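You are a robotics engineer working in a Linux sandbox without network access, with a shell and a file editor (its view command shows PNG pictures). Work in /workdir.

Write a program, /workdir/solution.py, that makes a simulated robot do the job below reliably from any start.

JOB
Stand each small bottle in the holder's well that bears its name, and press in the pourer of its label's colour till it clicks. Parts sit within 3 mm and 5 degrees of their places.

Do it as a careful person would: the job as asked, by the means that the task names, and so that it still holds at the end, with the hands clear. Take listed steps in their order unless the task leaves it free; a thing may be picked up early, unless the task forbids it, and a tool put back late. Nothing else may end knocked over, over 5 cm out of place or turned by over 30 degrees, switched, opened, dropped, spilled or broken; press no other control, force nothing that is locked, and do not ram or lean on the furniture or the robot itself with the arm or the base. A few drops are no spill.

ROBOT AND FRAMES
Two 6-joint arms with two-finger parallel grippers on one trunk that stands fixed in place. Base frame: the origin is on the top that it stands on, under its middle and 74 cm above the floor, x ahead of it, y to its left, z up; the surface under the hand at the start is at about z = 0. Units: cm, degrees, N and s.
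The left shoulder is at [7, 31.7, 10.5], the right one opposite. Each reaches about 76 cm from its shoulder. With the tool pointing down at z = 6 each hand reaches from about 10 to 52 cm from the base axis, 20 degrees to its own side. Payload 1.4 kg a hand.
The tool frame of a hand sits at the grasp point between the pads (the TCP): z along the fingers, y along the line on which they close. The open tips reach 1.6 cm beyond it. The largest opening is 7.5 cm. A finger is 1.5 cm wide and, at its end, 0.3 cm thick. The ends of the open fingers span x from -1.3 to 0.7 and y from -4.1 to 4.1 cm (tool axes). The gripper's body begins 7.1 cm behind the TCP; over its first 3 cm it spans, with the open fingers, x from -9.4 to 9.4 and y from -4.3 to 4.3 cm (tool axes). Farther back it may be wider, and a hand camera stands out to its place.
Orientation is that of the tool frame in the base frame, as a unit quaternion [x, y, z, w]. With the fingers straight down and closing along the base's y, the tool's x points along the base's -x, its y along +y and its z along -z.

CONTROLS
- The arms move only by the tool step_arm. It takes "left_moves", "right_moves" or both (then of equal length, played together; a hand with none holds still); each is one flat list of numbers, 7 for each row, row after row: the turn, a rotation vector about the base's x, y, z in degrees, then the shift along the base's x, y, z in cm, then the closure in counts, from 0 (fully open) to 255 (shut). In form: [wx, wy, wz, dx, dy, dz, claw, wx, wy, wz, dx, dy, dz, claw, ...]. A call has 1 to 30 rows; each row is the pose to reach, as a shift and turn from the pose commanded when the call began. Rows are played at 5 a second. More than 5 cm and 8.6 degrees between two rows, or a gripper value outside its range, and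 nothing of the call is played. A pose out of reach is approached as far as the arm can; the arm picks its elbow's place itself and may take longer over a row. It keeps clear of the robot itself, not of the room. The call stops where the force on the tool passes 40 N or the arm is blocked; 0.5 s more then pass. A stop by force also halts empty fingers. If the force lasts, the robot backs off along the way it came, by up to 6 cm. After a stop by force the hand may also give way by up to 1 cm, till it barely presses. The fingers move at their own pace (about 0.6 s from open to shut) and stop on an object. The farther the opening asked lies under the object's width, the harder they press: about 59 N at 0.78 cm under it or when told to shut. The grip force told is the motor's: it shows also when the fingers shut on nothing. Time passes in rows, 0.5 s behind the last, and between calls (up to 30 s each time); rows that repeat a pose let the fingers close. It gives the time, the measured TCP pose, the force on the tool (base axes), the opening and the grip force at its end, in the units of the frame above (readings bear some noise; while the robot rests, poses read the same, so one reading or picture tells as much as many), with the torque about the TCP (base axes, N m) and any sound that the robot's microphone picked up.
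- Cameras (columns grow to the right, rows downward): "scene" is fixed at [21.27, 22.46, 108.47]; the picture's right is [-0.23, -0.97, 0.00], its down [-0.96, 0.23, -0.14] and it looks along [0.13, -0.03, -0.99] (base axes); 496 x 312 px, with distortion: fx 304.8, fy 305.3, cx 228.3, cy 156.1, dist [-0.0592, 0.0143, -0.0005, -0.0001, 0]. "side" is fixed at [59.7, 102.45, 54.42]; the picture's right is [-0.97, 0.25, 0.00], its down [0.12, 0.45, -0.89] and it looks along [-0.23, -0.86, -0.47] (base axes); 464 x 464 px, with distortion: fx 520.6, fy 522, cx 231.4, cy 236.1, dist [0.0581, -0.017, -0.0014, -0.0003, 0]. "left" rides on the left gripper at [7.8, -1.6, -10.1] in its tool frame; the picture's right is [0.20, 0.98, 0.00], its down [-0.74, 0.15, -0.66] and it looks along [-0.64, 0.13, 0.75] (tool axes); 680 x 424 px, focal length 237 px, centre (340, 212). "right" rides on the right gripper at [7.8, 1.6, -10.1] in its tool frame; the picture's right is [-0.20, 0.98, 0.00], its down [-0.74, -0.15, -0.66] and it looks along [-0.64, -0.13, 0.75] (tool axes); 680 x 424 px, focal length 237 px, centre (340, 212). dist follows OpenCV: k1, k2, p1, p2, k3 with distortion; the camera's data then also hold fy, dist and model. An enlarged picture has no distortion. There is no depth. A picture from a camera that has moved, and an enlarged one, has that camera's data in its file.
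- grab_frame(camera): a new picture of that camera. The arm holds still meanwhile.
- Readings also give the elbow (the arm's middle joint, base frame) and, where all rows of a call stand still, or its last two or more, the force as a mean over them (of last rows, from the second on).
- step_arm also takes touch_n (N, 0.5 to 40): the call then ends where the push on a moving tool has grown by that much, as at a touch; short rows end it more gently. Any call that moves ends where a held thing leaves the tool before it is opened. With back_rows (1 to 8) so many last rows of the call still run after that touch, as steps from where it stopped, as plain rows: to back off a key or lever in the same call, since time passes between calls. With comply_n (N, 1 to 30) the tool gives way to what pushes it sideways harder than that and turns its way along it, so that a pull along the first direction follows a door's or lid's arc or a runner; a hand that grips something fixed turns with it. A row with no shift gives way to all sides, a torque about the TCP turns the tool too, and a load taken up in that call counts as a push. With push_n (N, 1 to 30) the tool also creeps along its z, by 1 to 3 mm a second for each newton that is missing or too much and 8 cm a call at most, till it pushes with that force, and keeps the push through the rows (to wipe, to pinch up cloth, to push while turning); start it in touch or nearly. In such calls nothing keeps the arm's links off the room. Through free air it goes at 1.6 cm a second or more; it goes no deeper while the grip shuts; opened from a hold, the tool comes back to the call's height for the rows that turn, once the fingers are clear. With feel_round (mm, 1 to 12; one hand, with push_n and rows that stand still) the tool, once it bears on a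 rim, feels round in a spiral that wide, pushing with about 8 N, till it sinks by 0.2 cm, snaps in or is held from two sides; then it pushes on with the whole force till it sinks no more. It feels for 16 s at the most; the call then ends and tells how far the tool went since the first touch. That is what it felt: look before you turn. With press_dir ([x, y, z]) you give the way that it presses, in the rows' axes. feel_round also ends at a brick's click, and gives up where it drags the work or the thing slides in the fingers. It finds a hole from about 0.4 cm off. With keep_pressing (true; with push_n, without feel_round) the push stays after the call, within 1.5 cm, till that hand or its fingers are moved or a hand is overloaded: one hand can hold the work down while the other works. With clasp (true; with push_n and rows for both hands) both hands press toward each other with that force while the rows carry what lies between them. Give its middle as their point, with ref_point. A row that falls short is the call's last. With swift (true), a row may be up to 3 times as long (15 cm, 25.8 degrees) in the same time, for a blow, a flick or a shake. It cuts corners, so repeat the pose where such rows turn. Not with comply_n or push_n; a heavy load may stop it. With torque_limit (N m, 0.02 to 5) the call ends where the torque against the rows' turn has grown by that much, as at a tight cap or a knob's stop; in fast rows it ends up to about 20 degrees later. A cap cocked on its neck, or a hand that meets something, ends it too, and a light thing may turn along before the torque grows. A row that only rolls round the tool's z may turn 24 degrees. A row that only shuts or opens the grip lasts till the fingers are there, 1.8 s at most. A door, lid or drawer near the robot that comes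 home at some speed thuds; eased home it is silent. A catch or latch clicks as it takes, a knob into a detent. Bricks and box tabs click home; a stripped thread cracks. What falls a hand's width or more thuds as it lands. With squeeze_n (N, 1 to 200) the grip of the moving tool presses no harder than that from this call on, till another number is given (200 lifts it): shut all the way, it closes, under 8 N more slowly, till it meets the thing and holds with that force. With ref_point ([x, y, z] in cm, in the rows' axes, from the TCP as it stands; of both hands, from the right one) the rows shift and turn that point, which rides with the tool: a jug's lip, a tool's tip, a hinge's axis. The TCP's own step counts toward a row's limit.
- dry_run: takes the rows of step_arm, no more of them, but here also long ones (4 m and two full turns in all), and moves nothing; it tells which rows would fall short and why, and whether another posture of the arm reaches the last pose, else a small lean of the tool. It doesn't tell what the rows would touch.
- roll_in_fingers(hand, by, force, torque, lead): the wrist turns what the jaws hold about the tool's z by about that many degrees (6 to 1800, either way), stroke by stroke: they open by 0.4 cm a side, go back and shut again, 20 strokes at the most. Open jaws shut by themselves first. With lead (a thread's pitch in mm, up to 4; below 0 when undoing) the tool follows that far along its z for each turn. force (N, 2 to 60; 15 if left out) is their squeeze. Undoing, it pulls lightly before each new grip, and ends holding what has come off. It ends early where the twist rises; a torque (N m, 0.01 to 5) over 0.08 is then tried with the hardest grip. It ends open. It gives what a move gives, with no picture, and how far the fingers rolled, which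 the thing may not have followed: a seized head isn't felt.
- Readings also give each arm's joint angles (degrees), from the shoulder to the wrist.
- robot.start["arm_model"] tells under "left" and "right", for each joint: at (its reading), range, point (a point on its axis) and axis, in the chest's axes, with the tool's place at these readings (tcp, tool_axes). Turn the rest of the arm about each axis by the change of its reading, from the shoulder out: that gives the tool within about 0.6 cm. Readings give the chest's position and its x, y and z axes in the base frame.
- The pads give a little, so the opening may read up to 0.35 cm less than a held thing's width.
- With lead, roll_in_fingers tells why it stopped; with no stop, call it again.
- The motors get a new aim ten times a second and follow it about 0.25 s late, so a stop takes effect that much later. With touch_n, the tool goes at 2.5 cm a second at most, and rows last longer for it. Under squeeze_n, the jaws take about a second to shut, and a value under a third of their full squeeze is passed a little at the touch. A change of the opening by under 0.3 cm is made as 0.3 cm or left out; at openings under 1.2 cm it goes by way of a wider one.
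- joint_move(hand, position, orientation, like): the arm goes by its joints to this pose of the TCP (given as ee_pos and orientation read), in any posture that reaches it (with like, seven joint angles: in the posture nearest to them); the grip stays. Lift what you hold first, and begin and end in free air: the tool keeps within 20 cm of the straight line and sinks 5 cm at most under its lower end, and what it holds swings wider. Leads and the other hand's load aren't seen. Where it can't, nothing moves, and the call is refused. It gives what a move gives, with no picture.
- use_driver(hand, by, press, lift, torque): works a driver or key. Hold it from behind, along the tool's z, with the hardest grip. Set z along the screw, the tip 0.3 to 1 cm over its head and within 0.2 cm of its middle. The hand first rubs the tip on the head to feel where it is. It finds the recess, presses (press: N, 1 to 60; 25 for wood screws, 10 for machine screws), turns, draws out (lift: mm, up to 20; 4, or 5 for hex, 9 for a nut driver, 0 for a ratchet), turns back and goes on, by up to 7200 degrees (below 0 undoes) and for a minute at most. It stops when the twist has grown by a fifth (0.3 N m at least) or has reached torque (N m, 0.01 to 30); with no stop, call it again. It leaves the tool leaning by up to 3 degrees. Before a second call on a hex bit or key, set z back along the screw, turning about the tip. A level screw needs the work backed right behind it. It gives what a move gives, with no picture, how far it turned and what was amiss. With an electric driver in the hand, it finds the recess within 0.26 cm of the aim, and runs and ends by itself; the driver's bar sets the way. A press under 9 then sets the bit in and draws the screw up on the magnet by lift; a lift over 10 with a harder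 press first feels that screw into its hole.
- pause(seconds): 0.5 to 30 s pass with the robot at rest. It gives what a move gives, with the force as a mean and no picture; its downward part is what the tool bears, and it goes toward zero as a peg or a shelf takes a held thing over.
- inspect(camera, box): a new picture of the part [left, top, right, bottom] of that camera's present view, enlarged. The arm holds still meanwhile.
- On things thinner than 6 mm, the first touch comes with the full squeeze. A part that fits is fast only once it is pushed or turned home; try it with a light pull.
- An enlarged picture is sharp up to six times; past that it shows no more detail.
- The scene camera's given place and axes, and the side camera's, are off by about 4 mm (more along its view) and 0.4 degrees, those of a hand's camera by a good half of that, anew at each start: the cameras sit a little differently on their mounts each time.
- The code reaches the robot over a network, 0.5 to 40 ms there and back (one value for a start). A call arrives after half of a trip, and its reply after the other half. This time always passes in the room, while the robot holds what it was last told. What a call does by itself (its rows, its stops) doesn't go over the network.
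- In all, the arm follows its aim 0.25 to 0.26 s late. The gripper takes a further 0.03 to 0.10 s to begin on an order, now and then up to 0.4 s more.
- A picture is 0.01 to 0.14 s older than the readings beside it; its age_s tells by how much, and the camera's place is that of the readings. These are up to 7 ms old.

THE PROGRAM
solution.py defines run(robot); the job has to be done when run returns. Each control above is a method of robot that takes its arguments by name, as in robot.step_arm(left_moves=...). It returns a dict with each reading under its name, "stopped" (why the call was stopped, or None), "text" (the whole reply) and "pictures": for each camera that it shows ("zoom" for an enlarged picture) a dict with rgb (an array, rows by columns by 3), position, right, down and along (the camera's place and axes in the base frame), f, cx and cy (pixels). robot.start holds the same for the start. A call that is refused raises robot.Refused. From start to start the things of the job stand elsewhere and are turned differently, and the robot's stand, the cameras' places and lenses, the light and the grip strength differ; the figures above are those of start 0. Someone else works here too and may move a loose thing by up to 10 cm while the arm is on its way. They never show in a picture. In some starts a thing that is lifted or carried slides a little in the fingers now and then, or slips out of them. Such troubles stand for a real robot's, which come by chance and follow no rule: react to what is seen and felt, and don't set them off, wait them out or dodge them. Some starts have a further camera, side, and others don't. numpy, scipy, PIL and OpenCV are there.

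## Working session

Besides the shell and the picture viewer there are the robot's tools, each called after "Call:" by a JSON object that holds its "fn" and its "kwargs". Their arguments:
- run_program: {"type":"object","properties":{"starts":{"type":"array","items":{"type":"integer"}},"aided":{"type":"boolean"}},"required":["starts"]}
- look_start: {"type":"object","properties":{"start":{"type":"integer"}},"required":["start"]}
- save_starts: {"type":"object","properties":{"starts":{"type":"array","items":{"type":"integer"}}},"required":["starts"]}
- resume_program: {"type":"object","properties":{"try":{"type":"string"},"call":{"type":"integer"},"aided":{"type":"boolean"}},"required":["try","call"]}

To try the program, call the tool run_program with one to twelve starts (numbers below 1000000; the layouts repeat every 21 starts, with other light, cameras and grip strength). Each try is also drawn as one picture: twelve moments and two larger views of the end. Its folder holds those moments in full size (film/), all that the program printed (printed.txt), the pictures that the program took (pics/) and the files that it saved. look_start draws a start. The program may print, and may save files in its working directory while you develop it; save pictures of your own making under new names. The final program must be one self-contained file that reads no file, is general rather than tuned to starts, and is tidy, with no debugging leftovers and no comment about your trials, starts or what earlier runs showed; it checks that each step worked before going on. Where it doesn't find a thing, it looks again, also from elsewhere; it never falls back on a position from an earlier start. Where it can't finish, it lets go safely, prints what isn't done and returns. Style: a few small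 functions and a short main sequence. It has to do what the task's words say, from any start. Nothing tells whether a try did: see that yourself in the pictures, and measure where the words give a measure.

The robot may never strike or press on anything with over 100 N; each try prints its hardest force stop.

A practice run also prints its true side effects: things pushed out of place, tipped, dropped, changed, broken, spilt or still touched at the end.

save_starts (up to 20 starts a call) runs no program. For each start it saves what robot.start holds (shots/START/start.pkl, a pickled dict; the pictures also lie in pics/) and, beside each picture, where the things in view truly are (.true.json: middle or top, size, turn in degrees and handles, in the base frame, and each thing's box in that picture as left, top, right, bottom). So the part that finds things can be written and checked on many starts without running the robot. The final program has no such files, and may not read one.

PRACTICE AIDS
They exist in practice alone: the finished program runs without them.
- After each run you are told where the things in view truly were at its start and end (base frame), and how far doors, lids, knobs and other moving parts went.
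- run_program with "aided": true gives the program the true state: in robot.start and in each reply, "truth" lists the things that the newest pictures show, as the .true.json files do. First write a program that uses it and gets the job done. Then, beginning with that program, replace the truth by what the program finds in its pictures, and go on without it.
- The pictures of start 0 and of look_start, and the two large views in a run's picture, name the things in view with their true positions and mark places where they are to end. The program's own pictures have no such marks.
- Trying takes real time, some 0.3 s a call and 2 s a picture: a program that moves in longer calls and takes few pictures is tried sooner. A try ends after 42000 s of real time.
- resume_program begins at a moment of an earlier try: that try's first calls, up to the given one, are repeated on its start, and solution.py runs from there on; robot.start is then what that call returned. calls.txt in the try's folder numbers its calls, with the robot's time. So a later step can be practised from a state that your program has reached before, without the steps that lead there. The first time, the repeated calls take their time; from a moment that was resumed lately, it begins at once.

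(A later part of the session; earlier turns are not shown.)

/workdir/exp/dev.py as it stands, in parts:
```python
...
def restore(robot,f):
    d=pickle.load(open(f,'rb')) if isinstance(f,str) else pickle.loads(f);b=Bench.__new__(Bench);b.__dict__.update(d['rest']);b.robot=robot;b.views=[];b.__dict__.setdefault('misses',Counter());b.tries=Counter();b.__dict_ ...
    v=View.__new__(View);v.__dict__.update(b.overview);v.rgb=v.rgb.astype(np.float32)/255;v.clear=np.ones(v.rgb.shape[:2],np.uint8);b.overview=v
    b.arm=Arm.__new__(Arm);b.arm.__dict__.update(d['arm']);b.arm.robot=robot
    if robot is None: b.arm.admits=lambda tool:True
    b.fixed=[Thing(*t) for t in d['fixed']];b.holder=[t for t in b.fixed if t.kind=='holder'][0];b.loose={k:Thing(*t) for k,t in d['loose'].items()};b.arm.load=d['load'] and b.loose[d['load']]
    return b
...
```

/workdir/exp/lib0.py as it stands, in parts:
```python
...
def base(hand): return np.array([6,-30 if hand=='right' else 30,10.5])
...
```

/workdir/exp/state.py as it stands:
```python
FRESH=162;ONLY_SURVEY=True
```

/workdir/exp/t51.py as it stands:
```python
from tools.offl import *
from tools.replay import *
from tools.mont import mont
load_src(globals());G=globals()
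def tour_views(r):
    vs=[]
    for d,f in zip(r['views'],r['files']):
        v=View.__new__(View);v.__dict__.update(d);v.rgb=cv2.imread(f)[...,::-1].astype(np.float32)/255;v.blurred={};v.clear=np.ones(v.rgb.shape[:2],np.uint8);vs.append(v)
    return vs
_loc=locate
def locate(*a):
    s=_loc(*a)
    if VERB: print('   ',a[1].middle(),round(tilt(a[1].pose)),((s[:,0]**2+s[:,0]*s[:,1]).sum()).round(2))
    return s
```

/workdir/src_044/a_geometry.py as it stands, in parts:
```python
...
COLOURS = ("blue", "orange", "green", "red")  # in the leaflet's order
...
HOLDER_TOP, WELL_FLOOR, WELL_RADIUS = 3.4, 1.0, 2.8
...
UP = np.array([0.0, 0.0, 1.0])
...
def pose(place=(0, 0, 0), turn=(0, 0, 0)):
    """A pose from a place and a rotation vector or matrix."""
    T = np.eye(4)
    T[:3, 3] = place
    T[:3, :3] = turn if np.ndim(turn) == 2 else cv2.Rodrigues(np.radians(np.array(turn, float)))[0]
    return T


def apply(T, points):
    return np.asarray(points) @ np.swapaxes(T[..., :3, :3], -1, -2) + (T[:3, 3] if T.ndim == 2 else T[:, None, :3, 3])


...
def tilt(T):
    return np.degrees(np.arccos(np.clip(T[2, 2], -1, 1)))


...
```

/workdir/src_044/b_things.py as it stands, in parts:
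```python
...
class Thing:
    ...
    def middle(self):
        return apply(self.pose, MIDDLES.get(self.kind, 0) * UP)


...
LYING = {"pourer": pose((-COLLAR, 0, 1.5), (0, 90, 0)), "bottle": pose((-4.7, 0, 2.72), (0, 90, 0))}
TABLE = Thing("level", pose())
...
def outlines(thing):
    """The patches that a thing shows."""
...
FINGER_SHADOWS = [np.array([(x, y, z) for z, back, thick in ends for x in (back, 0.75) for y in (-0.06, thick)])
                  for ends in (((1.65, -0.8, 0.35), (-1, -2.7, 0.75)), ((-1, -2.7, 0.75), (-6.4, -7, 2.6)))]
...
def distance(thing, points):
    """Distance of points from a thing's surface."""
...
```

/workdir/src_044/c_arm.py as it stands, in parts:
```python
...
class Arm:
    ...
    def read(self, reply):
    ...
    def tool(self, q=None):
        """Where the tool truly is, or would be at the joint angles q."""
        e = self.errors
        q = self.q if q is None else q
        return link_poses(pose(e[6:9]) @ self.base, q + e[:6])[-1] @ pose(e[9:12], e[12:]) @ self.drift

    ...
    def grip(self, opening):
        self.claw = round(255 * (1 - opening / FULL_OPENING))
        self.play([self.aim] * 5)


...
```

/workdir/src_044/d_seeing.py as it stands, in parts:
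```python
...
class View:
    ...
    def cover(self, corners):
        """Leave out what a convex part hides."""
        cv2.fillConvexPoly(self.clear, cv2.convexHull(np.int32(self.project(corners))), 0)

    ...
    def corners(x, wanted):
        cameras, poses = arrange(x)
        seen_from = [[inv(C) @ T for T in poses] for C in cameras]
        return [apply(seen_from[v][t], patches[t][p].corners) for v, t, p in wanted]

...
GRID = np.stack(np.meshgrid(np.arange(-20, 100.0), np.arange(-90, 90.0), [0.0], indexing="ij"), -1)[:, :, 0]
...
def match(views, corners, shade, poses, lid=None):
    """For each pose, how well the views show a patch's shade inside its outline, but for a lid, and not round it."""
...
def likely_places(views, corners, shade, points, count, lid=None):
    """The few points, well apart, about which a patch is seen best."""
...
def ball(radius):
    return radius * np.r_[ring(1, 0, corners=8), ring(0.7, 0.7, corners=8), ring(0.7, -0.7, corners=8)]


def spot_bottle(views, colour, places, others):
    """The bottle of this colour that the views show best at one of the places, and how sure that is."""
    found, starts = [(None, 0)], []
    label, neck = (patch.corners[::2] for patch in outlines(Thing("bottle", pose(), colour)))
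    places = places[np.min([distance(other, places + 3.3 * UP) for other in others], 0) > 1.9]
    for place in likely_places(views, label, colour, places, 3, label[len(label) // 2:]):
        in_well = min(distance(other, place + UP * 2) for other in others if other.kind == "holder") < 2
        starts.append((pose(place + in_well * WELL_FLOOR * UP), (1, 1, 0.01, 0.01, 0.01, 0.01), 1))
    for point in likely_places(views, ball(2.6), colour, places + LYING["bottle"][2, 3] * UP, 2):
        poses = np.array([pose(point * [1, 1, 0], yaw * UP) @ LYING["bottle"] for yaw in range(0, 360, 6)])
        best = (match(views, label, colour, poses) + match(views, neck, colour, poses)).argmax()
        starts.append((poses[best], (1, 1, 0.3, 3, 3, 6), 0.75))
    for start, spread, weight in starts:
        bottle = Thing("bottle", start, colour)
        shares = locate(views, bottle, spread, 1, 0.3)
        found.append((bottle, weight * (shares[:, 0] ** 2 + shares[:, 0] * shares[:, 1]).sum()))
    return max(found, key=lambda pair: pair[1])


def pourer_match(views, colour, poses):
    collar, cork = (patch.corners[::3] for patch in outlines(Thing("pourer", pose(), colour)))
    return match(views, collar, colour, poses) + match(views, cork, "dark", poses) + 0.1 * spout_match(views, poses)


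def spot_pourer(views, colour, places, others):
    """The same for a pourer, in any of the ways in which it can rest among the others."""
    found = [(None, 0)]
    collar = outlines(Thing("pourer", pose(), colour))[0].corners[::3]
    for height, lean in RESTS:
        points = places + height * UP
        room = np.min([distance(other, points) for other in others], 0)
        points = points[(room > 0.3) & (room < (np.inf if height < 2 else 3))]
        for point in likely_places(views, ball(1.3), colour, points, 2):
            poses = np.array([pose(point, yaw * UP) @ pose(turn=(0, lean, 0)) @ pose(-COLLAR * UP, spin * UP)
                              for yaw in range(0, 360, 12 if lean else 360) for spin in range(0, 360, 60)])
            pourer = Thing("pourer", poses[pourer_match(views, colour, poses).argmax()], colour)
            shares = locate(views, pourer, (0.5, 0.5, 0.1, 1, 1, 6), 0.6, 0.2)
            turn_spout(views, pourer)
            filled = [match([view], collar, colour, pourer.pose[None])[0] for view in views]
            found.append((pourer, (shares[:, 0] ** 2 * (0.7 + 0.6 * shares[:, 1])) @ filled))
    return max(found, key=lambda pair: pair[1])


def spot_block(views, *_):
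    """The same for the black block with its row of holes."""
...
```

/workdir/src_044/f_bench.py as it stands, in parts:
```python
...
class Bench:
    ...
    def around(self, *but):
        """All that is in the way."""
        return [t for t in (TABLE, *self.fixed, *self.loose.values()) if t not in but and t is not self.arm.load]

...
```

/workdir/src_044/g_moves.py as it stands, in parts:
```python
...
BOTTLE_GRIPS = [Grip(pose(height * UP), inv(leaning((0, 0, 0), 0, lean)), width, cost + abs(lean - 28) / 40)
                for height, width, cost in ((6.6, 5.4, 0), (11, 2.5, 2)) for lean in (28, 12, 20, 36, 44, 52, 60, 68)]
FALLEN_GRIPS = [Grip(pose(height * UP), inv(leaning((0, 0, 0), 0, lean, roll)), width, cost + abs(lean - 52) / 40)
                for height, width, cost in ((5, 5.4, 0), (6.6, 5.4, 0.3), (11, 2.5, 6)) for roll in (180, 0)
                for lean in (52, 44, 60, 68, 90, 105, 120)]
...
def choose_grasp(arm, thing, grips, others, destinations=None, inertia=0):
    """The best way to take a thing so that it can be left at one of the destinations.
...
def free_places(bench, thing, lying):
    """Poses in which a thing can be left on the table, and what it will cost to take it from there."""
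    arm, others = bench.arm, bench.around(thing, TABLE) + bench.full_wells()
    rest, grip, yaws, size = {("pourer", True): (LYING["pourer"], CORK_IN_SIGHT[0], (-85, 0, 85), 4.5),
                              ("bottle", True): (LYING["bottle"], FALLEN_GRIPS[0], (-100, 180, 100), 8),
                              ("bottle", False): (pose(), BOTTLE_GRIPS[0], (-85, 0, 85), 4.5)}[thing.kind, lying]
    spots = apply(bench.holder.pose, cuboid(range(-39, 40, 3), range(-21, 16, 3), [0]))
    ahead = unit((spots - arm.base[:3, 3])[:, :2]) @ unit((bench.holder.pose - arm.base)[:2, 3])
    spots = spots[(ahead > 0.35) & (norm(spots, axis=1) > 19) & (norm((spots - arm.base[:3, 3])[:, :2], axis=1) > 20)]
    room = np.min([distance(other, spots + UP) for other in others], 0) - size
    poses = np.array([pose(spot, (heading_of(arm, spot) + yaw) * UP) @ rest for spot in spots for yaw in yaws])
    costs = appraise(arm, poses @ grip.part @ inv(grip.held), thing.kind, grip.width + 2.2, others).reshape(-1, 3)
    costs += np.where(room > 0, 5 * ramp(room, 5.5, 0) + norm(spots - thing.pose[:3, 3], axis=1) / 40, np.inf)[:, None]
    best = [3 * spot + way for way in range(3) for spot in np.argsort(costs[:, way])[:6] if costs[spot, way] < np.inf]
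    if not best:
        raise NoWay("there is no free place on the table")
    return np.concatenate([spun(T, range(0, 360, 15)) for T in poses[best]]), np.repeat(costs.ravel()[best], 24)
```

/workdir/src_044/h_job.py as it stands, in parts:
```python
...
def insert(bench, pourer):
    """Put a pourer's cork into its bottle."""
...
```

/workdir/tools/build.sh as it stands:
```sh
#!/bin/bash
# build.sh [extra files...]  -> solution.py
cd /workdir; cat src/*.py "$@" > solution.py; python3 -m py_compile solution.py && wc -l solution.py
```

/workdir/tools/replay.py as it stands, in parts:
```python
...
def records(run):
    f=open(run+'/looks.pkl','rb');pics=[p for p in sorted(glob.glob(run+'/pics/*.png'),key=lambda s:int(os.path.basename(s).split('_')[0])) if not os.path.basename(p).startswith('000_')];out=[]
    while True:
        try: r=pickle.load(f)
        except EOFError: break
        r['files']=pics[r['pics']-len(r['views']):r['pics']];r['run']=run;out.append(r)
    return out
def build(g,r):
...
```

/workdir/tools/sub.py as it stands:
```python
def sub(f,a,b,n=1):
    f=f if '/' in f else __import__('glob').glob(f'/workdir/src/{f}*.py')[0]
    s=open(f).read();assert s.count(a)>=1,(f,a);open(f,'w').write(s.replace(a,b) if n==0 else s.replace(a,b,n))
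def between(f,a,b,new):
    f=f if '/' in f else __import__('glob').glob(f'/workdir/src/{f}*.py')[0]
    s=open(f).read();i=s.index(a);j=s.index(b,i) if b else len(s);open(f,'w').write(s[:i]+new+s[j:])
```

```bash
cd /workdir; python3 - <<'E'
import sys;sys.path.insert(0,'tools')
from sub import *
between('d','def spot_bottle','def pourer_match','''def room_at(points, others):
    return np.min([distance(other, points) for other in others], 0)


def bottle_poses(views, colour, places, others):
    """Likely poses of a bottle that stands, lies, or is propped on another thing; each with a spread and a weight."""
    label, neck = (patch.corners[::2] for patch in outlines(Thing("bottle", pose(), colour)))
    free, aloft = places[room_at(places + 3.3 * UP, others) > 1.9], np.vstack([places + z * UP for z in (4.5, 6, 7.5)])
    for place in likely_places(views, label, colour, free, 3, label[len(label) // 2:]):
        in_well = min(distance(other, place + UP * 2) for other in others if other.kind == "holder") < 2
        yield pose(place + in_well * WELL_FLOOR * UP), (1, 1, 0.01, 0.01, 0.01, 0.01), 1
    for points, leans, spread, weight in (
            (free + LYING["bottle"][2, 3] * UP, [90], (1, 1, 0.3, 3, 3, 6), 0.75),
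            (aloft[np.abs(room_at(aloft, others) - 3.5) < 1.5], range(0, 121, 15), (1, 1, 1, 6, 6, 6), 0.6)):
        for point in likely_places(views, ball(2.6), colour, points, 2):
            poses = np.array([pose(point, yaw * UP) @ pose(turn=(0, lean, 0)) @ pose(-label.mean(0))
                              for lean in leans for yaw in range(0, 360, 6)])
            best = (match(views, label, colour, poses) + match(views, neck, colour, poses)).argmax()
            yield poses[best], spread, weight


def spot_bottle(views, colour, places, others):
    """The bottle of this colour that the views show best at one of the places, and how sure that is."""
    found = [(None, 0)]
    for start, spread, weight in bottle_poses(views, colour, places, others):
        bottle = Thing("bottle", start, colour)
        shares = locate(views, bottle, spread, 1, 0.3)
        found.append((bottle, weight * (shares[:, 0] ** 2 + shares[:, 0] * shares[:, 1]).sum()))
    return max(found, key=lambda pair: pair[1])


''')
sub('d','room = np.min([distance(other, points) for other in others], 0)','room = room_at(points, others)')
sub('g','room = np.min([distance(other, spots + UP) for other in others], 0) - size','room = room_at(spots + UP, others) - size')
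E
cat > exp/t80.py <<'E'
exec(open('exp/t51.py').read().split('_loc=locate')[0])
import time
run='runs/048_start162'
R=[r for r in records(run) if r['by']=='tour'];print(len(R))
b=restore(None,run+'/state86.pkl');places=GRID[norm(GRID-b.arm.base[:3,3],axis=-1)<80]
vs=[]
for r in R:
    vs+=tour_views(r)
    others=b.fixed+[b.loose[k] for k in (('block',None),('bottle','blue'),('bottle','orange'))]
    t=time.time()
    for start,spread,w in bottle_poses(vs,'green',places,others):
        x=Thing('bottle',start,'green');s=locate(vs,x,spread,1,.3)
        print(len(vs),w,apply(start,5.9*UP),round(tilt(start)),'->',apply(x.pose,5.9*UP),round(tilt(x.pose)),(w*(s[:,0]**2+s[:,0]*s[:,1]).sum()).round(2))
    print(time.time()-t)
x,s=spot_bottle(vs,'green',places,others);print(x.pose,s)
print([ (t['name'],t.get('middle')) for t in r['truth'] if 'basil' in t['name']])
b.loose['bottle','green']=x
pl,tolls=free_places(b,x,False)
for gs in (FALLEN_GRIPS,BOTTLE_GRIPS):
    g=choose_grasp(b.arm,x,gs,b.around(x,TABLE),pl);print(g.cost,g.grip and (g.grip.part[2,3],g.grip.cost,180-tilt(g.tool)))
E
python3 - < exp/t80.py
```

```text
3
12 1 [ 43.75 -20.75   6.9 ] 0 -> [ 43.94 -21.14   6.9 ] 0 0.38
12 1 [ 13.75 -21.5    5.9 ] 0 -> [ 12.88 -21.22   5.9 ] 0 0.09
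12 1 [ 48.75 -16.5    5.9 ] 0 -> [ 48.62 -16.89   5.9 ] 0 0.02
12 0.75 [ 15.91 -20.68   2.72] 90 -> [ 17.17 -21.41   2.21] 86 0.18
12 0.75 [ 43.12 -21.42   2.72] 90 -> [ 42.53 -21.46   2.67] 89 0.23
12 0.6 [ 40.63 -23.71   7.82] 75 -> [ 40.22 -24.32   6.84] 71 2.64
12 0.6 [ 37.67 -25.49   5.39] 120 -> [ 38.5  -25.43   4.59] 119 0.76
1.072990894317627
24 1 [ 43.75 -20.75   6.9 ] 0 -> [ 43.92 -21.12   6.9 ] 0 0.49
24 1 [ 13.75 -21.5    5.9 ] 0 -> [ 13.02 -20.97   5.9 ] 0 0.17
24 1 [ 41.25 -30.25   5.9 ] 0 -> [ 41.25 -30.71   5.9 ] 0 0.11
24 0.75 [ 43.   -21.45   2.72] 90 -> [ 42.07 -21.52   3.26] 86 0.34
24 0.75 [ 13.64 -19.19   2.72] 90 -> [ 14.36 -18.6    2.27] 90 0.15
24 0.6 [ 40.63 -23.71   7.82] 75 -> [ 40.28 -24.26   6.68] 71 4.53
24 0.6 [ 37.67 -25.49   5.39] 120 -> [ 38.59 -25.27   4.5 ] 118 0.91
1.777268648147583
36 1 [ 43.75 -20.75   6.9 ] 0 -> [ 42.8  -20.45   6.9 ] 0 0.67
36 1 [ 13.75 -21.5    5.9 ] 0 -> [ 12.9  -21.27   5.9 ] 0 0.2
36 1 [ 48.5 -26.    6.9] 0 -> [ 48.38 -25.24   6.9 ] 0 0.06
36 0.75 [ 12.88 -20.5    2.72] 90 -> [ 12.7  -20.39   1.96] 89 0.29
36 0.75 [ 43.   -21.45   2.72] 90 -> [ 42.03 -21.5    3.3 ] 87 0.46
36 0.6 [ 37.9  -26.8    7.18] 15 -> [ 37.84 -27.01   8.44] 12 1.28
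36 0.6 [ 40.63 -23.71   7.82] 75 -> [ 40.95 -23.57   6.69] 78 3.02
2.582103967666626
[[  0.18  -0.7    0.69  36.91]
 [  0.11   0.71   0.7  -27.69]
 [ -0.98  -0.05   0.21   5.47]
 [  0.     0.     0.     1.  ]] 3.015862724054113
[('basil syrup bottle', None)]
inf None
inf None
```

```bash
cd /workdir; cat > exp/t81.py <<'E'
exec(open('exp/t51.py').read().split('_loc=locate')[0])
run='runs/048_start162'
R=[r for r in records(run) if r['by']=='tour']
b=restore(None,run+'/state86.pkl');places=GRID[norm(GRID-b.arm.base[:3,3],axis=-1)<80];arm=b.arm
vs=tour_views(R[0])
others=b.fixed+[b.loose[k] for k in (('block',None),('bottle','blue'),('bottle','orange'))]
x,s=spot_bottle(vs,'green',places,others)
b.loose['bottle','green']=x
for lying in (False,True):
  pl,tolls=free_places(b,x,lying)
  for gs in (FALLEN_GRIPS,BOTTLE_GRIPS):
    for d in (pl,None):
      g=choose_grasp(b.arm,x,gs,b.around(x,TABLE),d);print(lying,d is None,g.cost,g.grip and (g.grip.part[2,3],g.grip.cost,180-tilt(g.tool)))
allv=sum([tour_views(r) for r in R],[])
for n in (12,24,36):
  for start,spread,w in bottle_poses(allv[:n],'green',places,others):
    if w==.6:
      for reach,reps in ((1,1),(1,2),(1.5,1),(2,1)):
        x=Thing('bottle',start,'green')
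        for _ in range(reps): s=locate(allv[:n],x,spread,reach,.3)
        print(n,reach,reps,round(tilt(start)),'->',apply(x.pose,5.9*UP),round(tilt(x.pose)),(w*(s[:,0]**2+s[:,0]*s[:,1]).sum()).round(2))
E
python3 - < exp/t81.py
```

```text
False False 10.136351593238489 (np.float64(11.0), 6.4, np.float64(29.074245366282497))
False True 1.8185365257153627 (np.float64(5.0), 0.4, np.float64(10.715667788979886))
False False 6.7363515932384885 (np.float64(11.0), 3.0, np.float64(29.074245366282497))
False True 3.7060540923003655 (np.float64(6.6), 1.0, np.float64(10.715667788979886))
True False 2.428821738541433 (np.float64(6.6), 1.25, np.float64(18.61966409121925))
True True 1.8185365257153627 (np.float64(5.0), 0.4, np.float64(10.715667788979886))
True False 4.415130097099724 (np.float64(6.6), 1.0, np.float64(10.715667788979886))
True True 3.7060540923003655 (np.float64(6.6), 1.0, np.float64(10.715667788979886))
12 1 1 75 -> [ 40.22 -24.32   6.84] 71 2.64
12 1 2 75 -> [ 40.08 -24.47   6.72] 61 5.35
12 1.5 1 75 -> [ 40.07 -24.46   6.72] 61 5.42
12 2 1 75 -> [ 40.07 -24.46   6.73] 61 5.37
12 1 1 120 -> [ 38.5  -25.43   4.59] 119 0.76
12 1 2 120 -> [ 38.52 -25.43   4.56] 118 0.81
12 1.5 1 120 -> [ 38.51 -25.43   4.58] 118 0.83
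12 2 1 120 -> [ 38.52 -25.43   4.57] 118 0.83
24 1 1 75 -> [ 40.28 -24.26   6.68] 71 4.53
24 1 2 75 -> [ 40.08 -24.47   6.74] 61 9.46
24 1.5 1 75 -> [ 40.08 -24.47   6.75] 61 9.36
24 2 1 75 -> [ 40.07 -24.47   6.75] 61 9.4
24 1 1 120 -> [ 38.59 -25.27   4.5 ] 118 0.91
24 1 2 120 -> [ 38.95 -24.86   5.44] 124 1.81
24 1.5 1 120 -> [ 39.   -24.86   5.14] 125 1.71
24 2 1 120 -> [ 39.03 -24.76   4.92] 123 1.83
36 1 1 15 -> [ 37.84 -27.01   8.44] 12 1.28
36 1 2 15 -> [ 37.83 -27.03   8.53] 12 1.16
36 1.5 1 15 -> [ 38.9  -26.12   7.71] 25 1.49
36 2 1 15 -> [ 38.18 -26.48   7.97] 38 2.09
36 1 1 75 -> [ 40.95 -23.57   6.69] 78 3.02
36 1 2 75 -> [ 40.13 -24.42   6.5 ] 75 6.35
36 1.5 1 75 -> [ 40.08 -24.47   6.76] 61 14.07
36 2 1 75 -> [ 40.08 -24.47   6.76] 61 14.15
```

```bash
cd /workdir; python3 - <<'E'
import sys;sys.path.insert(0,'tools')
from sub import *
sub('d','shares = locate(views, bottle, spread, 1, 0.3)','shares = locate(views, bottle, spread, 1.5 if start[2, 3] > 0 and tilt(start) else 1, 0.3)')
sub('d','1.5 if start[2, 3] > 0 and tilt(start) else 1','1 + spread[2] / 2')
E
cat > exp/t82.py <<'E'
exec(open('exp/t51.py').read().split('_loc=locate')[0])
import sys,os
runs=sorted(glob.glob('runs/04[0-46]_*'))[int(os.environ['K'])::2]
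for run in runs:
    R=[r for r in records(run) if r['by']=='tour']
    for i,r in enumerate(R):
        vs=tour_views(r);others=[Thing(*t) for t in r['fixed']];places=GRID[norm(GRID-r['base'][:3,3],axis=-1)<80]
        blk,s=spot_block(vs)
        if s>1: others.append(blk)
        row=[]
        for c in COLOURS:
            best={1:(0,None),.75:(0,None),.6:(0,None)}
            for start,spread,w in bottle_poses(vs,c,places,others):
                x=Thing('bottle',start,c);s=locate(vs,x,spread,1+spread[2]/2,.3);s=w*(s[:,0]**2+s[:,0]*s[:,1]).sum()
                if s>best[w][0]: best[w]=(s,x)
            s,x=max(best[1],best[.75],key=lambda p:p[0]);p,y=best[.6]
            same=y is not None and x is not None and norm(y.middle()-x.middle())<2.5
            row.append(f'{s:5.1f} {p:4.1f}{"=" if same else " "}{"!" if p>s or (p>1 and not same) else " "}')
            if s>1: others.append(x)
        print(run[5:],i,' | '.join(row),flush=True)
E
(K=0 python3 - < exp/t82.py > v/r0.txt 2>&1 &) ; K=1 timeout 560 python3 - < exp/t82.py > v/r1.txt 2>&1; sleep 5; cat v/r0.txt v/r1.txt | sort
```

```text
040_start101 0   5.6  3.5=  |   3.5  0.8   |   9.6  5.8=  |   8.9  0.4  
040_start101 1   5.5  3.3=  |   3.2  0.8   |   9.7  6.0=  |   9.2  0.4  
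040_start102 0   7.2  0.6   |   3.7  1.2 ! |   4.9  0.5   |   4.8  0.3  
040_start102 1   6.4  0.3   |   3.7  2.1=  |   5.6  0.4   |   6.4  0.3  
040_start102 2   3.7  0.3   |   3.6  1.1 ! |   4.5  0.4   |   6.0  0.2  
040_start103 0   6.4  0.8   |   4.6  2.3=  |   9.5  5.5=  |   6.1  0.6  
040_start103 1   6.9  1.2 ! |   7.7  1.5=  |   7.1  5.5=  |   7.9  0.8  
040_start105 0   9.6  0.3   |   5.2  0.3   |   5.1  0.4   |   5.9  3.5= 
040_start105 1   7.6  0.3   |   5.2  0.6   |   6.4  0.2   |   6.3  3.5= 
040_start105 2   4.2  0.5=  |   2.7  0.9=  |   3.8  1.1=  |   4.7  0.6= 
040_start106 0   7.6  0.1   |   3.9  0.4   |   9.9  0.6   |   5.8  0.3  
040_start107 0   9.1  0.8   |   3.7  1.4 ! |   8.7  5.1=  |   3.6  0.3  
040_start108 0   5.4  0.2   |   4.5  0.6   |   4.1  0.7   |  13.9  7.7= 
040_start110 0   7.0  0.5   |   3.5  1.7=  |   4.5  0.4   |   7.5  1.3= 
040_start111 0   9.0  5.2=  |   3.7  0.4   |   6.3  0.7   |   6.1  0.2  
040_start111 1   0.3  0.1   |   6.3  4.6=  |   7.4  5.3=  |   6.7  5.1= 
040_start113 0   5.8  0.2   |   3.6  1.5 ! |  10.7  6.6=  |  10.5  5.4= 
040_start96 0   3.8  0.3   |   4.2  0.8   |   8.7  5.2=  |   3.4  2.5= 
040_start96 1   4.3  3.1=  |   2.4  0.2   |   5.8  0.6=  |   2.9  1.9= 
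040_start98 0   5.9  0.2   |   3.2  2.0=  |   2.7  0.3   |   5.4  0.1  
041_start105 0   9.3  0.3   |   5.1  0.3   |   5.1  0.1   |   5.3  3.4= 
041_start105 1   7.2  0.4   |   5.1  0.6   |   6.5  0.2   |   6.3  3.3= 
041_start114 0   2.9  0.3   |   3.8  0.5   |   3.5  0.4   |  11.2  5.8= 
041_start115 0   6.7  0.5   |   4.0  0.5   |   3.8  0.5   |  10.0  5.7= 
041_start115 1   6.9  0.5   |   4.4  0.4   |   4.3  0.4   |   9.2  5.3= 
041_start115 2   7.9  0.7   |   1.7  0.5   |   4.2  0.2   |   8.6  4.8= 
041_start115 3   6.7  0.5   |   2.1  0.2   |   3.8  0.7   |  12.1  7.0= 
041_start116 0   5.6  0.2   |   4.0  2.4=  |   6.8  4.1=  |   4.9  0.5  
041_start116 1   3.1  0.5=  |   5.0  3.1=  |   5.5  3.0=  |   4.4  0.3  
041_start117 0   4.3  2.5=  |   5.0  0.8   |   8.6  5.1=  |   5.7  4.0= 
041_start117 1   6.2  1.0=  |   2.9  0.1   |   6.4  0.8   |   3.4  2.5= 
041_start118 0   6.0  0.3   |   6.3  4.0=  |   5.5  0.2   |   3.2  0.4  
041_start119 0   5.1  0.2   |   3.4  1.5 ! |   2.8  0.4   |   4.3  0.6  
041_start119 1   6.0  0.3   |   3.9  1.3 ! |   2.7  0.3   |   4.9  0.5  
041_start119 2   3.9  2.2=  |   3.7  2.8=  |   6.6  4.7=  |   6.1  1.4= 
041_start119 3   4.3  0.4   |   3.4  2.7=  |   6.9  4.7=  |   6.1  0.7  
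041_start120 0   5.8  3.6=  |   3.2  0.7   |   5.4  0.6=  |   4.3  0.3  
041_start121 0   5.9  0.3   |   2.6  1.0   |   9.0  1.2=  |   4.7  3.0= 
041_start122 0   6.8  2.2=  |   3.3  1.0 ! |  11.3  6.7=  |  10.7  0.5  
041_start122 1   8.4  5.0=  |   3.2  1.0   |  10.9  6.5=  |   9.4  0.6  
041_start123 0   7.4  0.6   |   4.0  2.0=  |   4.1  0.2   |   5.0  0.2  
041_start123 1   4.1  0.5   |   3.4  1.9=  |   4.6  0.2   |   7.1  0.2  
041_start123 2   4.0  0.4   |   3.7  2.0=  |   3.7  0.4   |   6.3  0.2  
042_start114 0   3.0  0.3=  |   3.9  0.5   |   3.6  0.3   |  11.4  6.0= 
042_start123 0   7.7  0.7   |   4.0  1.7=  |   4.5  0.4   |   4.9  0.2  
042_start123 1   7.2  0.5   |   4.1  2.1=  |   5.4  0.3   |   6.2  0.2  
042_start123 2   7.1  0.4   |   3.4  1.7=  |   5.4  0.2   |   6.4  0.2  
042_start124 0   6.4  0.5   |   4.3  1.9=  |   8.6  5.4=  |   4.8  0.3  
042_start126 0   9.8  0.2   |   4.9  0.3   |   5.2  0.3   |   7.3  4.5= 
042_start126 1   8.4  0.3   |   4.6  0.5   |   5.6  0.5   |   7.6  4.6= 
042_start126 2   3.9  2.6=  |   3.5  2.4=  |   3.6  2.1=  |   3.9  3.0= 
042_start127 0   6.2  0.3   |   2.3  0.8   |  10.1  6.6=  |   5.1  0.4  
042_start128 0   7.0  0.4   |   3.0  1.6 ! |   6.1  3.8=  |   2.4  0.2  
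042_start128 1   4.9  3.5=  |   5.8  3.4=  |   3.5  3.2=  |   3.7  1.2 !
042_start129 0   5.5  0.2   |   4.7  1.1 ! |   3.2  0.2   |  13.5  7.8= 
042_start129 1   5.3  0.3   |   4.8  0.6   |   3.6  0.1   |  13.4  7.4= 
042_start129 2   7.0  0.4   |   4.5  0.4   |   5.1  0.1   |  11.4  6.2= 
042_start129 3   6.6  0.6   |   4.3  4.1=  |   6.0  1.9=  |   5.1  1.1= 
042_start129 4   7.2  4.2=  |   3.5  3.3=  |   5.7  1.3=  |   6.2  4.3= 
042_start131 0   6.2  0.2   |   4.1  0.4   |   4.8  1.3 ! |   8.8  1.2= 
042_start132 0   8.7  4.9=  |   3.6  1.1 ! |   7.2  0.6   |   7.4  0.8  
042_start132 1   5.0  0.4   |   4.4  1.3=  |   6.5  5.0=  |   8.0  5.6= 
042_start134 0   5.8  0.1   |   3.3  0.2   |  10.5  6.4=  |   9.1  5.0= 
043_start126 0   9.1  0.5   |   4.7  0.4   |   5.1  0.3   |   6.5  4.3= 
043_start126 1   4.0  0.8=  |   3.6  2.4=  |   1.4  0.8   |   4.5  0.7  
043_start135 0   3.7  0.4=  |   4.3  0.4   |   2.9  0.2   |  11.2  6.1= 
043_start135 1   3.1  0.7=  |   3.0  2.5=  |   4.9  3.4=  |   6.6  4.4= 
043_start136 0   6.4  0.2   |   4.1  1.7=  |   3.7  0.2   |   8.1  5.2= 
043_start137 0   5.7  0.1   |   5.8  3.6=  |   8.1  5.1=  |   5.5  0.3  
043_start138 0   4.4  0.2   |   5.0  0.1   |  10.0  6.1=  |   4.3  0.8  
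043_start138 1   5.4  3.7=  |   3.7  0.1   |   7.0  4.4=  |   4.0  0.2= 
043_start139 0   7.4  0.4   |   6.9  3.5=  |   6.3  0.2   |   2.7  0.5  
043_start140 0   4.9  0.1   |   3.2  1.3 ! |   3.3  0.5   |   5.3  0.5  
043_start141 0   5.4  1.1=  |   3.8  0.3   |   6.5  4.1=  |   4.6  0.7  
043_start142 0   7.7  0.9=  |   4.0  0.3   |   9.4  6.3=  |   5.5  0.4  
043_start143 0   5.0  0.3   |   2.8  0.6   |   9.1  5.2=  |   8.3  0.1  
043_start143 1   4.9  2.8=  |   2.6  0.6   |   9.3  5.7=  |   8.3  0.1  
043_start144 0   9.3  0.7   |   4.3  0.7   |   4.4  0.4   |   5.5  0.5  
043_start147 0   8.9  0.5   |   4.2  0.6   |   5.1  0.2   |   7.1  4.6= 
044_start126 0   9.0  0.2   |   4.7  0.2   |   4.8  0.3   |   7.4  4.3= 
044_start126 1   8.9  0.3   |   4.8  0.4   |   5.2  0.3   |   6.7  3.9= 
044_start126 2   3.0  2.7=  |   2.7  2.2=  |   4.3  2.6=  |   5.6  3.1= 
044_start145 0   6.8  0.3   |   4.2  2.0=  |   7.6  2.0=  |   6.1  0.8  
044_start145 1   6.9  0.4   |   4.4  2.2=  |   7.6  2.2=  |   6.2  0.7  
044_start148 0   6.4  0.4   |   3.0  0.6   |  12.3  7.8=  |   5.0  0.5  
044_start148 1   5.6  3.2=  |   5.1  1.9=  |   6.8  4.8=  |   7.0  5.4= 
044_start148 2   5.2  3.4=  |   4.7  1.2 ! |   6.4  4.7=  |   6.2  4.9= 
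044_start149 0   7.1  0.4   |   2.9  0.7   |   6.8  3.9=  |   3.1  0.5  
044_start150 0   5.9  0.2   |   3.7  0.5   |   5.0  0.5   |  12.0  6.3= 
044_start150 1   8.0  0.5   |   3.3  0.5   |   6.1  0.4   |   9.0  4.7= 
044_start152 0   6.2  0.2   |   3.8  0.6   |   4.9  1.4 ! |   8.0  1.5= 
044_start153 0   9.3  5.2=  |   3.8  1.2 ! |   6.6  0.5   |   7.3  0.3  
044_start155 0   5.9  0.3   |   4.5  0.3   |   8.0  4.7=  |   9.4  5.3= 
044_start156 0   2.6  2.0=  |   3.8  2.3=  |   3.1  0.3   |   9.1  5.0= 
044_start156 1   3.4  2.0=  |   4.8  1.1 ! |   2.8  1.1=  |   0.8  0.9=!
044_start156 2   2.7  0.3   |   2.8  0.9   |   1.9  0.6=  |   5.9  4.6= 
044_start157 0   6.9  0.2   |   4.4  0.6   |   3.8  1.0 ! |  10.5  5.7= 
044_start157 1   7.1  0.5   |   4.4  0.5   |   4.2  0.8   |   9.3  5.1= 
044_start158 0   5.5  0.2   |   4.7  2.0=  |   7.9  5.7=  |   4.1  0.3  
044_start158 1   4.8  0.2   |   4.6  2.1=  |   8.2  5.1=  |   4.3  0.4  
044_start158 2   4.8  2.6=  |   4.6  3.6=  |   6.5  4.4=  |   7.6  5.2= 
044_start159 0   3.8  2.1=  |   4.6  0.5   |  11.4  6.5=  |   5.2  3.5= 
046_start162 0   5.9  1.0=  |   3.2  0.3   |   4.9  0.8=  |   4.1  0.2  
046_start165 0   7.0  0.7   |   3.4  2.0 ! |   4.6  0.3   |   3.5  0.1  
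046_start169 0   5.9  0.1   |   2.0  0.8   |   8.8  5.1=  |   4.6  0.4  
046_start169 1   3.1  0.3=  |   6.0  3.3=  |   6.4  4.0=  |   4.8  0.4  
```

```bash
cd /workdir; python3 - <<'E'
import sys;sys.path.insert(0,'tools')
from sub import *
sub('d','(1, 1, 1, 6, 6, 6), 0.6)','(1, 1, 1, 6, 6, 6), 0.35)')
E
cat > exp/t83.py <<'E'
exec(open('exp/t51.py').read().split('_loc=locate')[0])
import sys,os
runs=sorted(glob.glob('runs/04[34]_*'))[int(os.environ['K'])::2]
n=Counter()
for run in runs:
    for r in records(run):
        if r['by']!='refine' or r['id']%2: continue
        a,vs,sp=build(G,r)
        tg=[t for t in sp if t.kind=='bottle' and sp[t] is not None and sp[t][3]==.5 and sp[t][0]==.7]
        if not tg: continue
        t=tg[0];others=[o for o in sp if o is not t]
        for view, corners, side in itertools.product(vs, FINGER_SHADOWS, (-1, 1)):
            view.cover(apply(a.tool(), (corners + [0, a.opening / 2, 0]) * [1, side, 1]))
        places = GRID[norm((GRID - t.middle())[..., :2], axis=-1) < 12]
        row=[]
        for c in COLOURS:
            if any(o.kind=='bottle' and o.colour==c for o in others): continue
            best={1:(0,None),.75:(0,None),.35:(0,None)}
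            for start,spread,w in bottle_poses(vs,c,places,others+([t] if c!=t.colour else [])):
                x=Thing('bottle',start,c);sh=locate(vs,x,spread,1+spread[2]/2,.3);s=w*(sh[:,0]**2+sh[:,0]*sh[:,1]).sum()
                if s>best[w][0]: best[w]=(s,x,sh[:,0].max())
            o=max(best[1],best[.75],key=lambda p:p[0]);p=best[.35]
            k='own' if c==t.colour else 'other';n[k]+=1
            if k=='other' and o[0]>.15: n['old_hit']+=1
            if p[0]>max(o[0],.15): n[k+'_prop']+=1;print(run[5:],r['id'],k,c,round(o[0],2),round(p[0],2),round(p[2],2),p[1].middle(),round(tilt(p[1].pose)),flush=True)
print(n)
E
(K=0 python3 - < exp/t83.py > v/r0.txt 2>&1 &) ; K=1 timeout 560 python3 - < exp/t83.py > v/r1.txt 2>&1; sleep 15; cat v/r0.txt v/r1.txt | sort
```

```text
043_start126 52 other orange 0.13 0.28 0.5 [35.75 26.53  6.91] 0
043_start137 56 other orange 0.16 0.16 0.31 [ 63.42 -51.22   3.42] 94
043_start141 36 other blue 0 0.21 0.51 [27.66 -9.31  6.34] 131
043_start141 42 other orange 0.1 0.32 0.62 [ 46.5  -25.49   3.48] 110
044_start145 58 other orange 0 0.24 0.56 [ 39.02 -15.22   7.57] 24
044_start150 74 other green 0 0.5 0.96 [ 35.2  -12.44   6.88] 2
044_start157 48 other blue 0.17 0.17 0.38 [21.42 -9.47  5.75] 88
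Counter({'other': 93, 'own': 31, 'old_hit': 11, 'other_prop': 5})
Counter({'other': 96, 'own': 32, 'old_hit': 10, 'other_prop': 2})
```

```bash
cd /workdir; echo "FRESH=162" > exp/state.py; tools/build.sh exp/dev.py exp/trace.py exp/state.py exp/fresh162.py
```

```text
1656 solution.py
```

Call:
{"fn": "resume_program", "kwargs": {"try": "045_start162", "call": 223, "aided": true}}

```text
start 162: the program ran to its end; ended at 1092 s after 587 calls; force stops 0; side effects: none; picture: runs/049_start162/film.png
truly, at the start (base frame, cm): spiced rum bottle middle [31.5, 5.8, 5.9], turned 54.0 degrees; peach syrup bottle middle [17.0, -13.3, 5.9], turned 1.0 degrees; basil syrup bottle middle [42.4, -36.7, 5.9], turned 92.0 degrees; cacao syrup bottle middle [52.5, -46.7, 5.9], turned -160.0 degrees; blue pourer middle [51.0, -14.9, 1.5], turned -99.0 degrees; orange pourer middle [14.5, 1.7, 1.5], turned -179.0 degrees; green pourer middle [15.5, -21.9, 1.5], turned 44.0 degrees; red pourer middle [38.1, -1.1, 1.5], turned -162.0 degrees; pourer block middle [31.1, -25.5, 1.4], turned -45.0 degrees; leaflet middle [57.2, 3.2, 13.3], turned -43.0 degrees
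truly, at the end (base frame, cm): spiced rum bottle middle [30.9, -7.6, 6.9], turned 45.0 degrees; peach syrup bottle middle [37.0, -13.6, 6.9], turned -54.0 degrees; basil syrup bottle middle [43.0, -19.7, 6.9], turned 29.0 degrees; cacao syrup bottle middle [49.0, -25.7, 6.9], turned 126.0 degrees; blue pourer middle [30.9, -7.6, 14.8], turned 14.0 degrees; orange pourer middle [37.0, -13.6, 14.8], turned 126.0 degrees; green pourer middle [42.9, -19.6, 14.8], turned 126.0 degrees; red pourer middle [49.0, -25.7, 14.8], turned 31.0 degrees; pourer block middle [31.1, -25.3, 1.4], turned -44.0 degrees
Setback: the arm was stopped: stopped in row 13 (right hand): the held thing left the tool; the commanded pose is now the measured one.
```

```bash
cd /workdir; grep -a "^==\|^!!\|^>> set_aside\|^>> stand\|^>> turn\|^>> insert\|^>> press\|^>> back" runs/049_start162/log.txt | cut -c1-330; awk '/>> (set_aside|turn_round) green bottle/{f=1} f{print; n++} n>60{exit}' runs/049_start162/log.txt | cut -c1-220
```

```text
== survey 33s | None block [ 30.9 -25.4  -0. ] 0 | blue bottle [30.8 -7.7  7. ] 0 | orange bottle [ 36.6 -13.8   7. ] 0 | green bottle [ 40.1 -24.4   6.8] 61 | red bottle [ 52.4 -46.7   6. ] 0 | blue pourer [ 32.2 -36.3   1.6] 90 | orange pourer [14.4  0.3  1.5] 90 | green pourer [ 14.5 -21.2   1.6] 89 | red pourer [ 44.  -49.3 
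>> set_aside green bottle
>> stand green bottle
>> stand red bottle
!! bring the arm was stopped: stopped in row 13 (right hand): the held thing left the tool; the commanded pose is now the measured one
!! stand the arm was stopped: stopped in row 13 (right hand): the held thing left the tool; the commanded pose is now the measured one
>> back_out
== survey 32s | None block [ 30.9 -25.4  -0. ] 0 | blue bottle [30.8 -7.7  7. ] 0 | orange bottle [ 36.8 -13.7   7. ] 0 | green bottle [ 42.8 -19.7   7. ] 0 | red bottle [ 49.2 -25.9   5.5] 105 | blue pourer [ 32.2 -36.3   1.6] 90 | orange pourer [14.4  0.6  1.7] 67 | green pourer [ 14.5 -21.2   1.6] 89 | red pourer [ 44.1 -49.2
>> set_aside red bottle
!! reach_for there is no way to reach the red bottle
!! take there is no way to reach the red bottle
!! set_aside there is no way to reach the red bottle
>> set_aside red bottle
!! reach_for there is no way to reach the red bottle
!! take there is no way to reach the red bottle
!! set_aside there is no way to reach the red bottle
>> turn_round red bottle
>> set_aside red bottle
>> set_aside red bottle
>> stand red bottle
>> insert blue pourer
>> press blue pourer
>> insert orange pourer
>> press orange pourer
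>> insert green pourer
>> press green pourer
>> insert red pourer
>> press red pourer
== end 799s 587 calls
>> set_aside green bottle
saved 52 set_aside
>> take green bottle
>> reach_for green bottle
53 t=363.8 n5 held [ 29.91 -15.17  24.18] aim-q [ 0.01  0.52 -0.61 -0.77  0.43  0.74] F [-0.51 -0.87 -1.3 ] op 7.5 
54 t=367.2 n14 held [ 39.6  -23.01  15.14] aim-q [-0.36  0.82 -0.82  0.25 -0.56 -0.56] F [-3.5 -1.9 -1.9] op 7.5 
 look d020 hand [-0.08  0.24 -0.1   0.24 -0.32  0.05] | h 12.7  | bg [0.88 0.91] [-0.02 -0.04  0.06 -0.44  0.34  0.18]
57 t=369.5 n5 held [ 39.52 -22.78  15.05] aim-q [-0.35  0.81 -0.79  0.2  -0.55 -0.47] F [-2.4  -0.7  -1.49] op 7.5 
58 t=372.0 n10 held [ 39.24 -24.72   8.24] aim-q [-0.33 -0.03  0.48 -0.5  -0.66  0.49] F [0.7 0.8 0.3] op 7.5 
59 t=373.9 n7 held [ 39.26 -24.8    8.27] aim-q [-0.21 -1.15  0.47 -0.47 -0.56 -0.45] F [ 1.4  0.3 -0.5] op 7.5 
60 t=375.9 n7 held [ 39.23 -24.75   8.37] aim-q [-0.2  -1.53  0.45 -0.5   0.53 -0.35] F [ 2.7  1.4 -0.4] op 7.5 
 look d021 hand [ 0.09 -0.08 -0.08 -0.23 -0.07 -0.01] | h 11.3  | bg [0.84 0.75] [-0.01  0.02 -0.   -0.19  0.18 -0.34]
63 t=378.1 n7 held [ 39.33 -24.64   8.62] aim-q [-0.21 -1.39  0.41 -0.37  0.39 -0.35] F [ 2.2  0.8 -0.1] op 7.5 
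64 t=380.4 n9 held [ 39.47 -25.02   6.26] aim-q [-0.24  1.12  0.53 -0.48 -0.62 -0.34] F [0.4 0.5 1.9] op 7.5 
<< reach_for 15.2s (5.4, 0.2)
65 t=382.1 n5 held [ 39.5  -25.04   6.25] aim-q [-0.2   1.07  0.57 -0.47 -0.59 -0.35] F [-1.    0.09  2.05] op 5.33 
66 t=384.7 n10 held [ 36.44 -28.21   7.8 ] aim-q [-0.15 -1.87 -1.64  1.05 -0.57 -0.31] F [ 0.6  1.1 -4.4] op 5.33 
<< take 19.5s 
>> bring
67 t=389.6 n19 held [ 59.17 -35.87   3.55] aim-q [-0.28  0.43 -0.19 -2.16  0.91 -0.5 ] F [-0.2  0.3 -1.8] op 5.33 
<< bring 5.1s 
 look d022 hand [ 0. -0.  0.  0. -0.  0.] | h 0.0  | bg [0.8  0.32] [-0.06 -0.07  0.14  0.15 -0.23 -0.37]
70 t=391.5 n6 held [ 59.03 -35.8    1.23] aim-q [ 0.27  0.46 -0.09 -3.91  0.06 -0.62] F [ 1.   0.  -1.3] op 5.33 
>> lower
71 t=393.4 n7 held [ 58.92 -35.7    0.6 ] aim-q [ 0.28  0.35 -0.12 -3.83 -0.05 -0.73] F [-0.9  0.3 -1.2] op 5.33 
72 t=395.4 n7 held [ 59.05 -35.74   0.37] aim-q [ 0.3   0.51 -0.25 -3.44 -0.05 -0.73] F [ 0.7 -0.7 -1.7] op 5.33 
73 t=397.3 n7 held [ 59.14 -35.74   0.27] aim-q [ 0.29  0.77 -0.27 -3.04 -0.05 -0.63] F [-1.8  0.8 -0.7] op 5.31 
74 t=399.2 n7 held [ 59.24 -35.73   0.25] aim-q [ 0.27  1.22 -0.29 -2.66 -0.06 -0.62] F [-1.7  1.2  1.2] op 5.31 
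<< lower 6.8s 0.7520196818112423
>> let_go
75 t=400.6 n4 held [ 59.21 -35.83   0.24] aim-q [ 0.13  0.02 -0.12 -0.08 -0.06  0.05] F [-0.17  0.24 -0.4 ] op 5.33 
76 t=402.3 n5 held [ 59.09 -35.8    5.21] aim-q [ 0.07  0.02 -0.11 -0.08  0.05  0.05] F [-0.32  0.04 -0.21] op 7.5 
77 t=404.6 n9 held [ 52.36 -36.47   9.55] aim-q [-0.36 -1.31  1.04  0.69  0.54  0.8 ] F [ 3.1 -0.3  0. ] op 7.5 
 look d023 hand [-0.08  0.14 -0.13  0.33  0.32  0.1 ] | h 1.7  | bg [1.   0.62] [ 0.12 -0.17  0.   -0.3  -0.23  0.  ]
<< let_go 5.0s 
<< set_aside 40.2s 
>> stand green bottle
saved 85 stand
>> take green bottle
>> reach_for green bottle
86 t=407.6 n5 held [ 52.24 -36.34   9.39] aim-q [-0.34 -1.27  0.99  0.62  0.54  0.7 ] F [ 2.36 -0.05 -0.15] op 7.5 
87 t=410.6 n12 held [ 55.32 -35.62  13.49] aim-q [ 0.35  1.   -0.71  0.51  0.17  0.48] F [-3.9  0.5 -0.8] op 7.5 
 look d024 hand [ 0.05  0.03 -0.04  0.13  0.09 -0.08] | h 0.2  | bg [0.9  0.44] [ 0.08  0.13  0.   -0.14 -0.14  0.01]
90 t=412.4 n5 held [ 55.48 -35.73  13.54] aim-q [ 0.34  0.99 -0.68  0.45  0.17  0.48] F [-3.74  0.29 -1.76] op 7.5 
91 t=414.7 n9 held [ 57.69 -35.76   8.7 ] aim-q [ 0.39  1.24  0.56 -0.96  0.61  0.84] F [-0.8 -0.4  1.2] op 7.5 
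 look d025 hand [ 0.02 -0.01 -0.09  0.07  0.02 -0.14] | h 0.0  | bg [0.92 0.69] [-0.02  0.    0.   -0.11 -0.03  0.01]
94 t=416.8 n7 held [ 57.97 -35.61   8.77] aim-q [ 0.34  1.12 -0.73 -0.8   0.45  0.69] F [-3.4  0.2 -1. ] op 7.5 
95 t=418.9 n8 held [ 58.94 -35.61   6.71] aim-q [ 0.27  1.34 -0.63 -1.23  0.43 -0.73] F [-3.2  0.3 -0.8] op 7.5 
<< reach_for 9.8s (5.4, 0.0)
96 t=420.7 n5 held [ 58.97 -35.61   6.71] aim-q [ 0.3   1.31 -0.59 -1.18  0.34 -0.74] F [-2.46 -0.05  1.17] op 5.3 
97 t=423.0 n9 held [ 59.05 -35.67   4.26] aim-q [ 0.27  0.69 -1.82 -0.52  0.46 -0.58] F [-4.9  0.6 -4.2] op 5.3 
<< take 13.4s 
>> bring
98 t=426.5 n14 held [ 42.87 -19.54   5.22] aim-q [ 0.25 -2.14  0.39 -0.5  -1.09 -1.01] F [ 2.7  0.6 -2. ] op 5.3 
<< bring 3.5s 
>> feed ('blue', 'orange', 'green', 'red') holder
>> line_up ('blue', 'orange', 'green', 'red') holder
 look d026 hand [-0.02  0.14 -0.17  0.25  0.3   0.05] | h 7.1  | bg [0.91 0.68] [-0.12  0.01 -0.01 -0.31 -0.4   0.07]
101 t=428.6 n7 held [ 42.82 -19.76   3.66] aim-q [-0.19  0.35  0.04 -1.85 -0.95  0.69] F [-0.1  0.1 -2.3] op 5.3 
102 t=430.7 n8 held [ 42.82 -19.65   3.87] aim-q [-0.19 -2.32  0.11 -1.78  0.29  0.89] F [ 1.4  1.8 -1.7] op 5.3 
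 look d027 hand [-0.06  0.19 -0.02 -0.01  0.02  0.2 ] | h 7.0  | bg [0.94 0.75] [-0.01 -0.01 -0.    0.03 -0.05  0.05]
```

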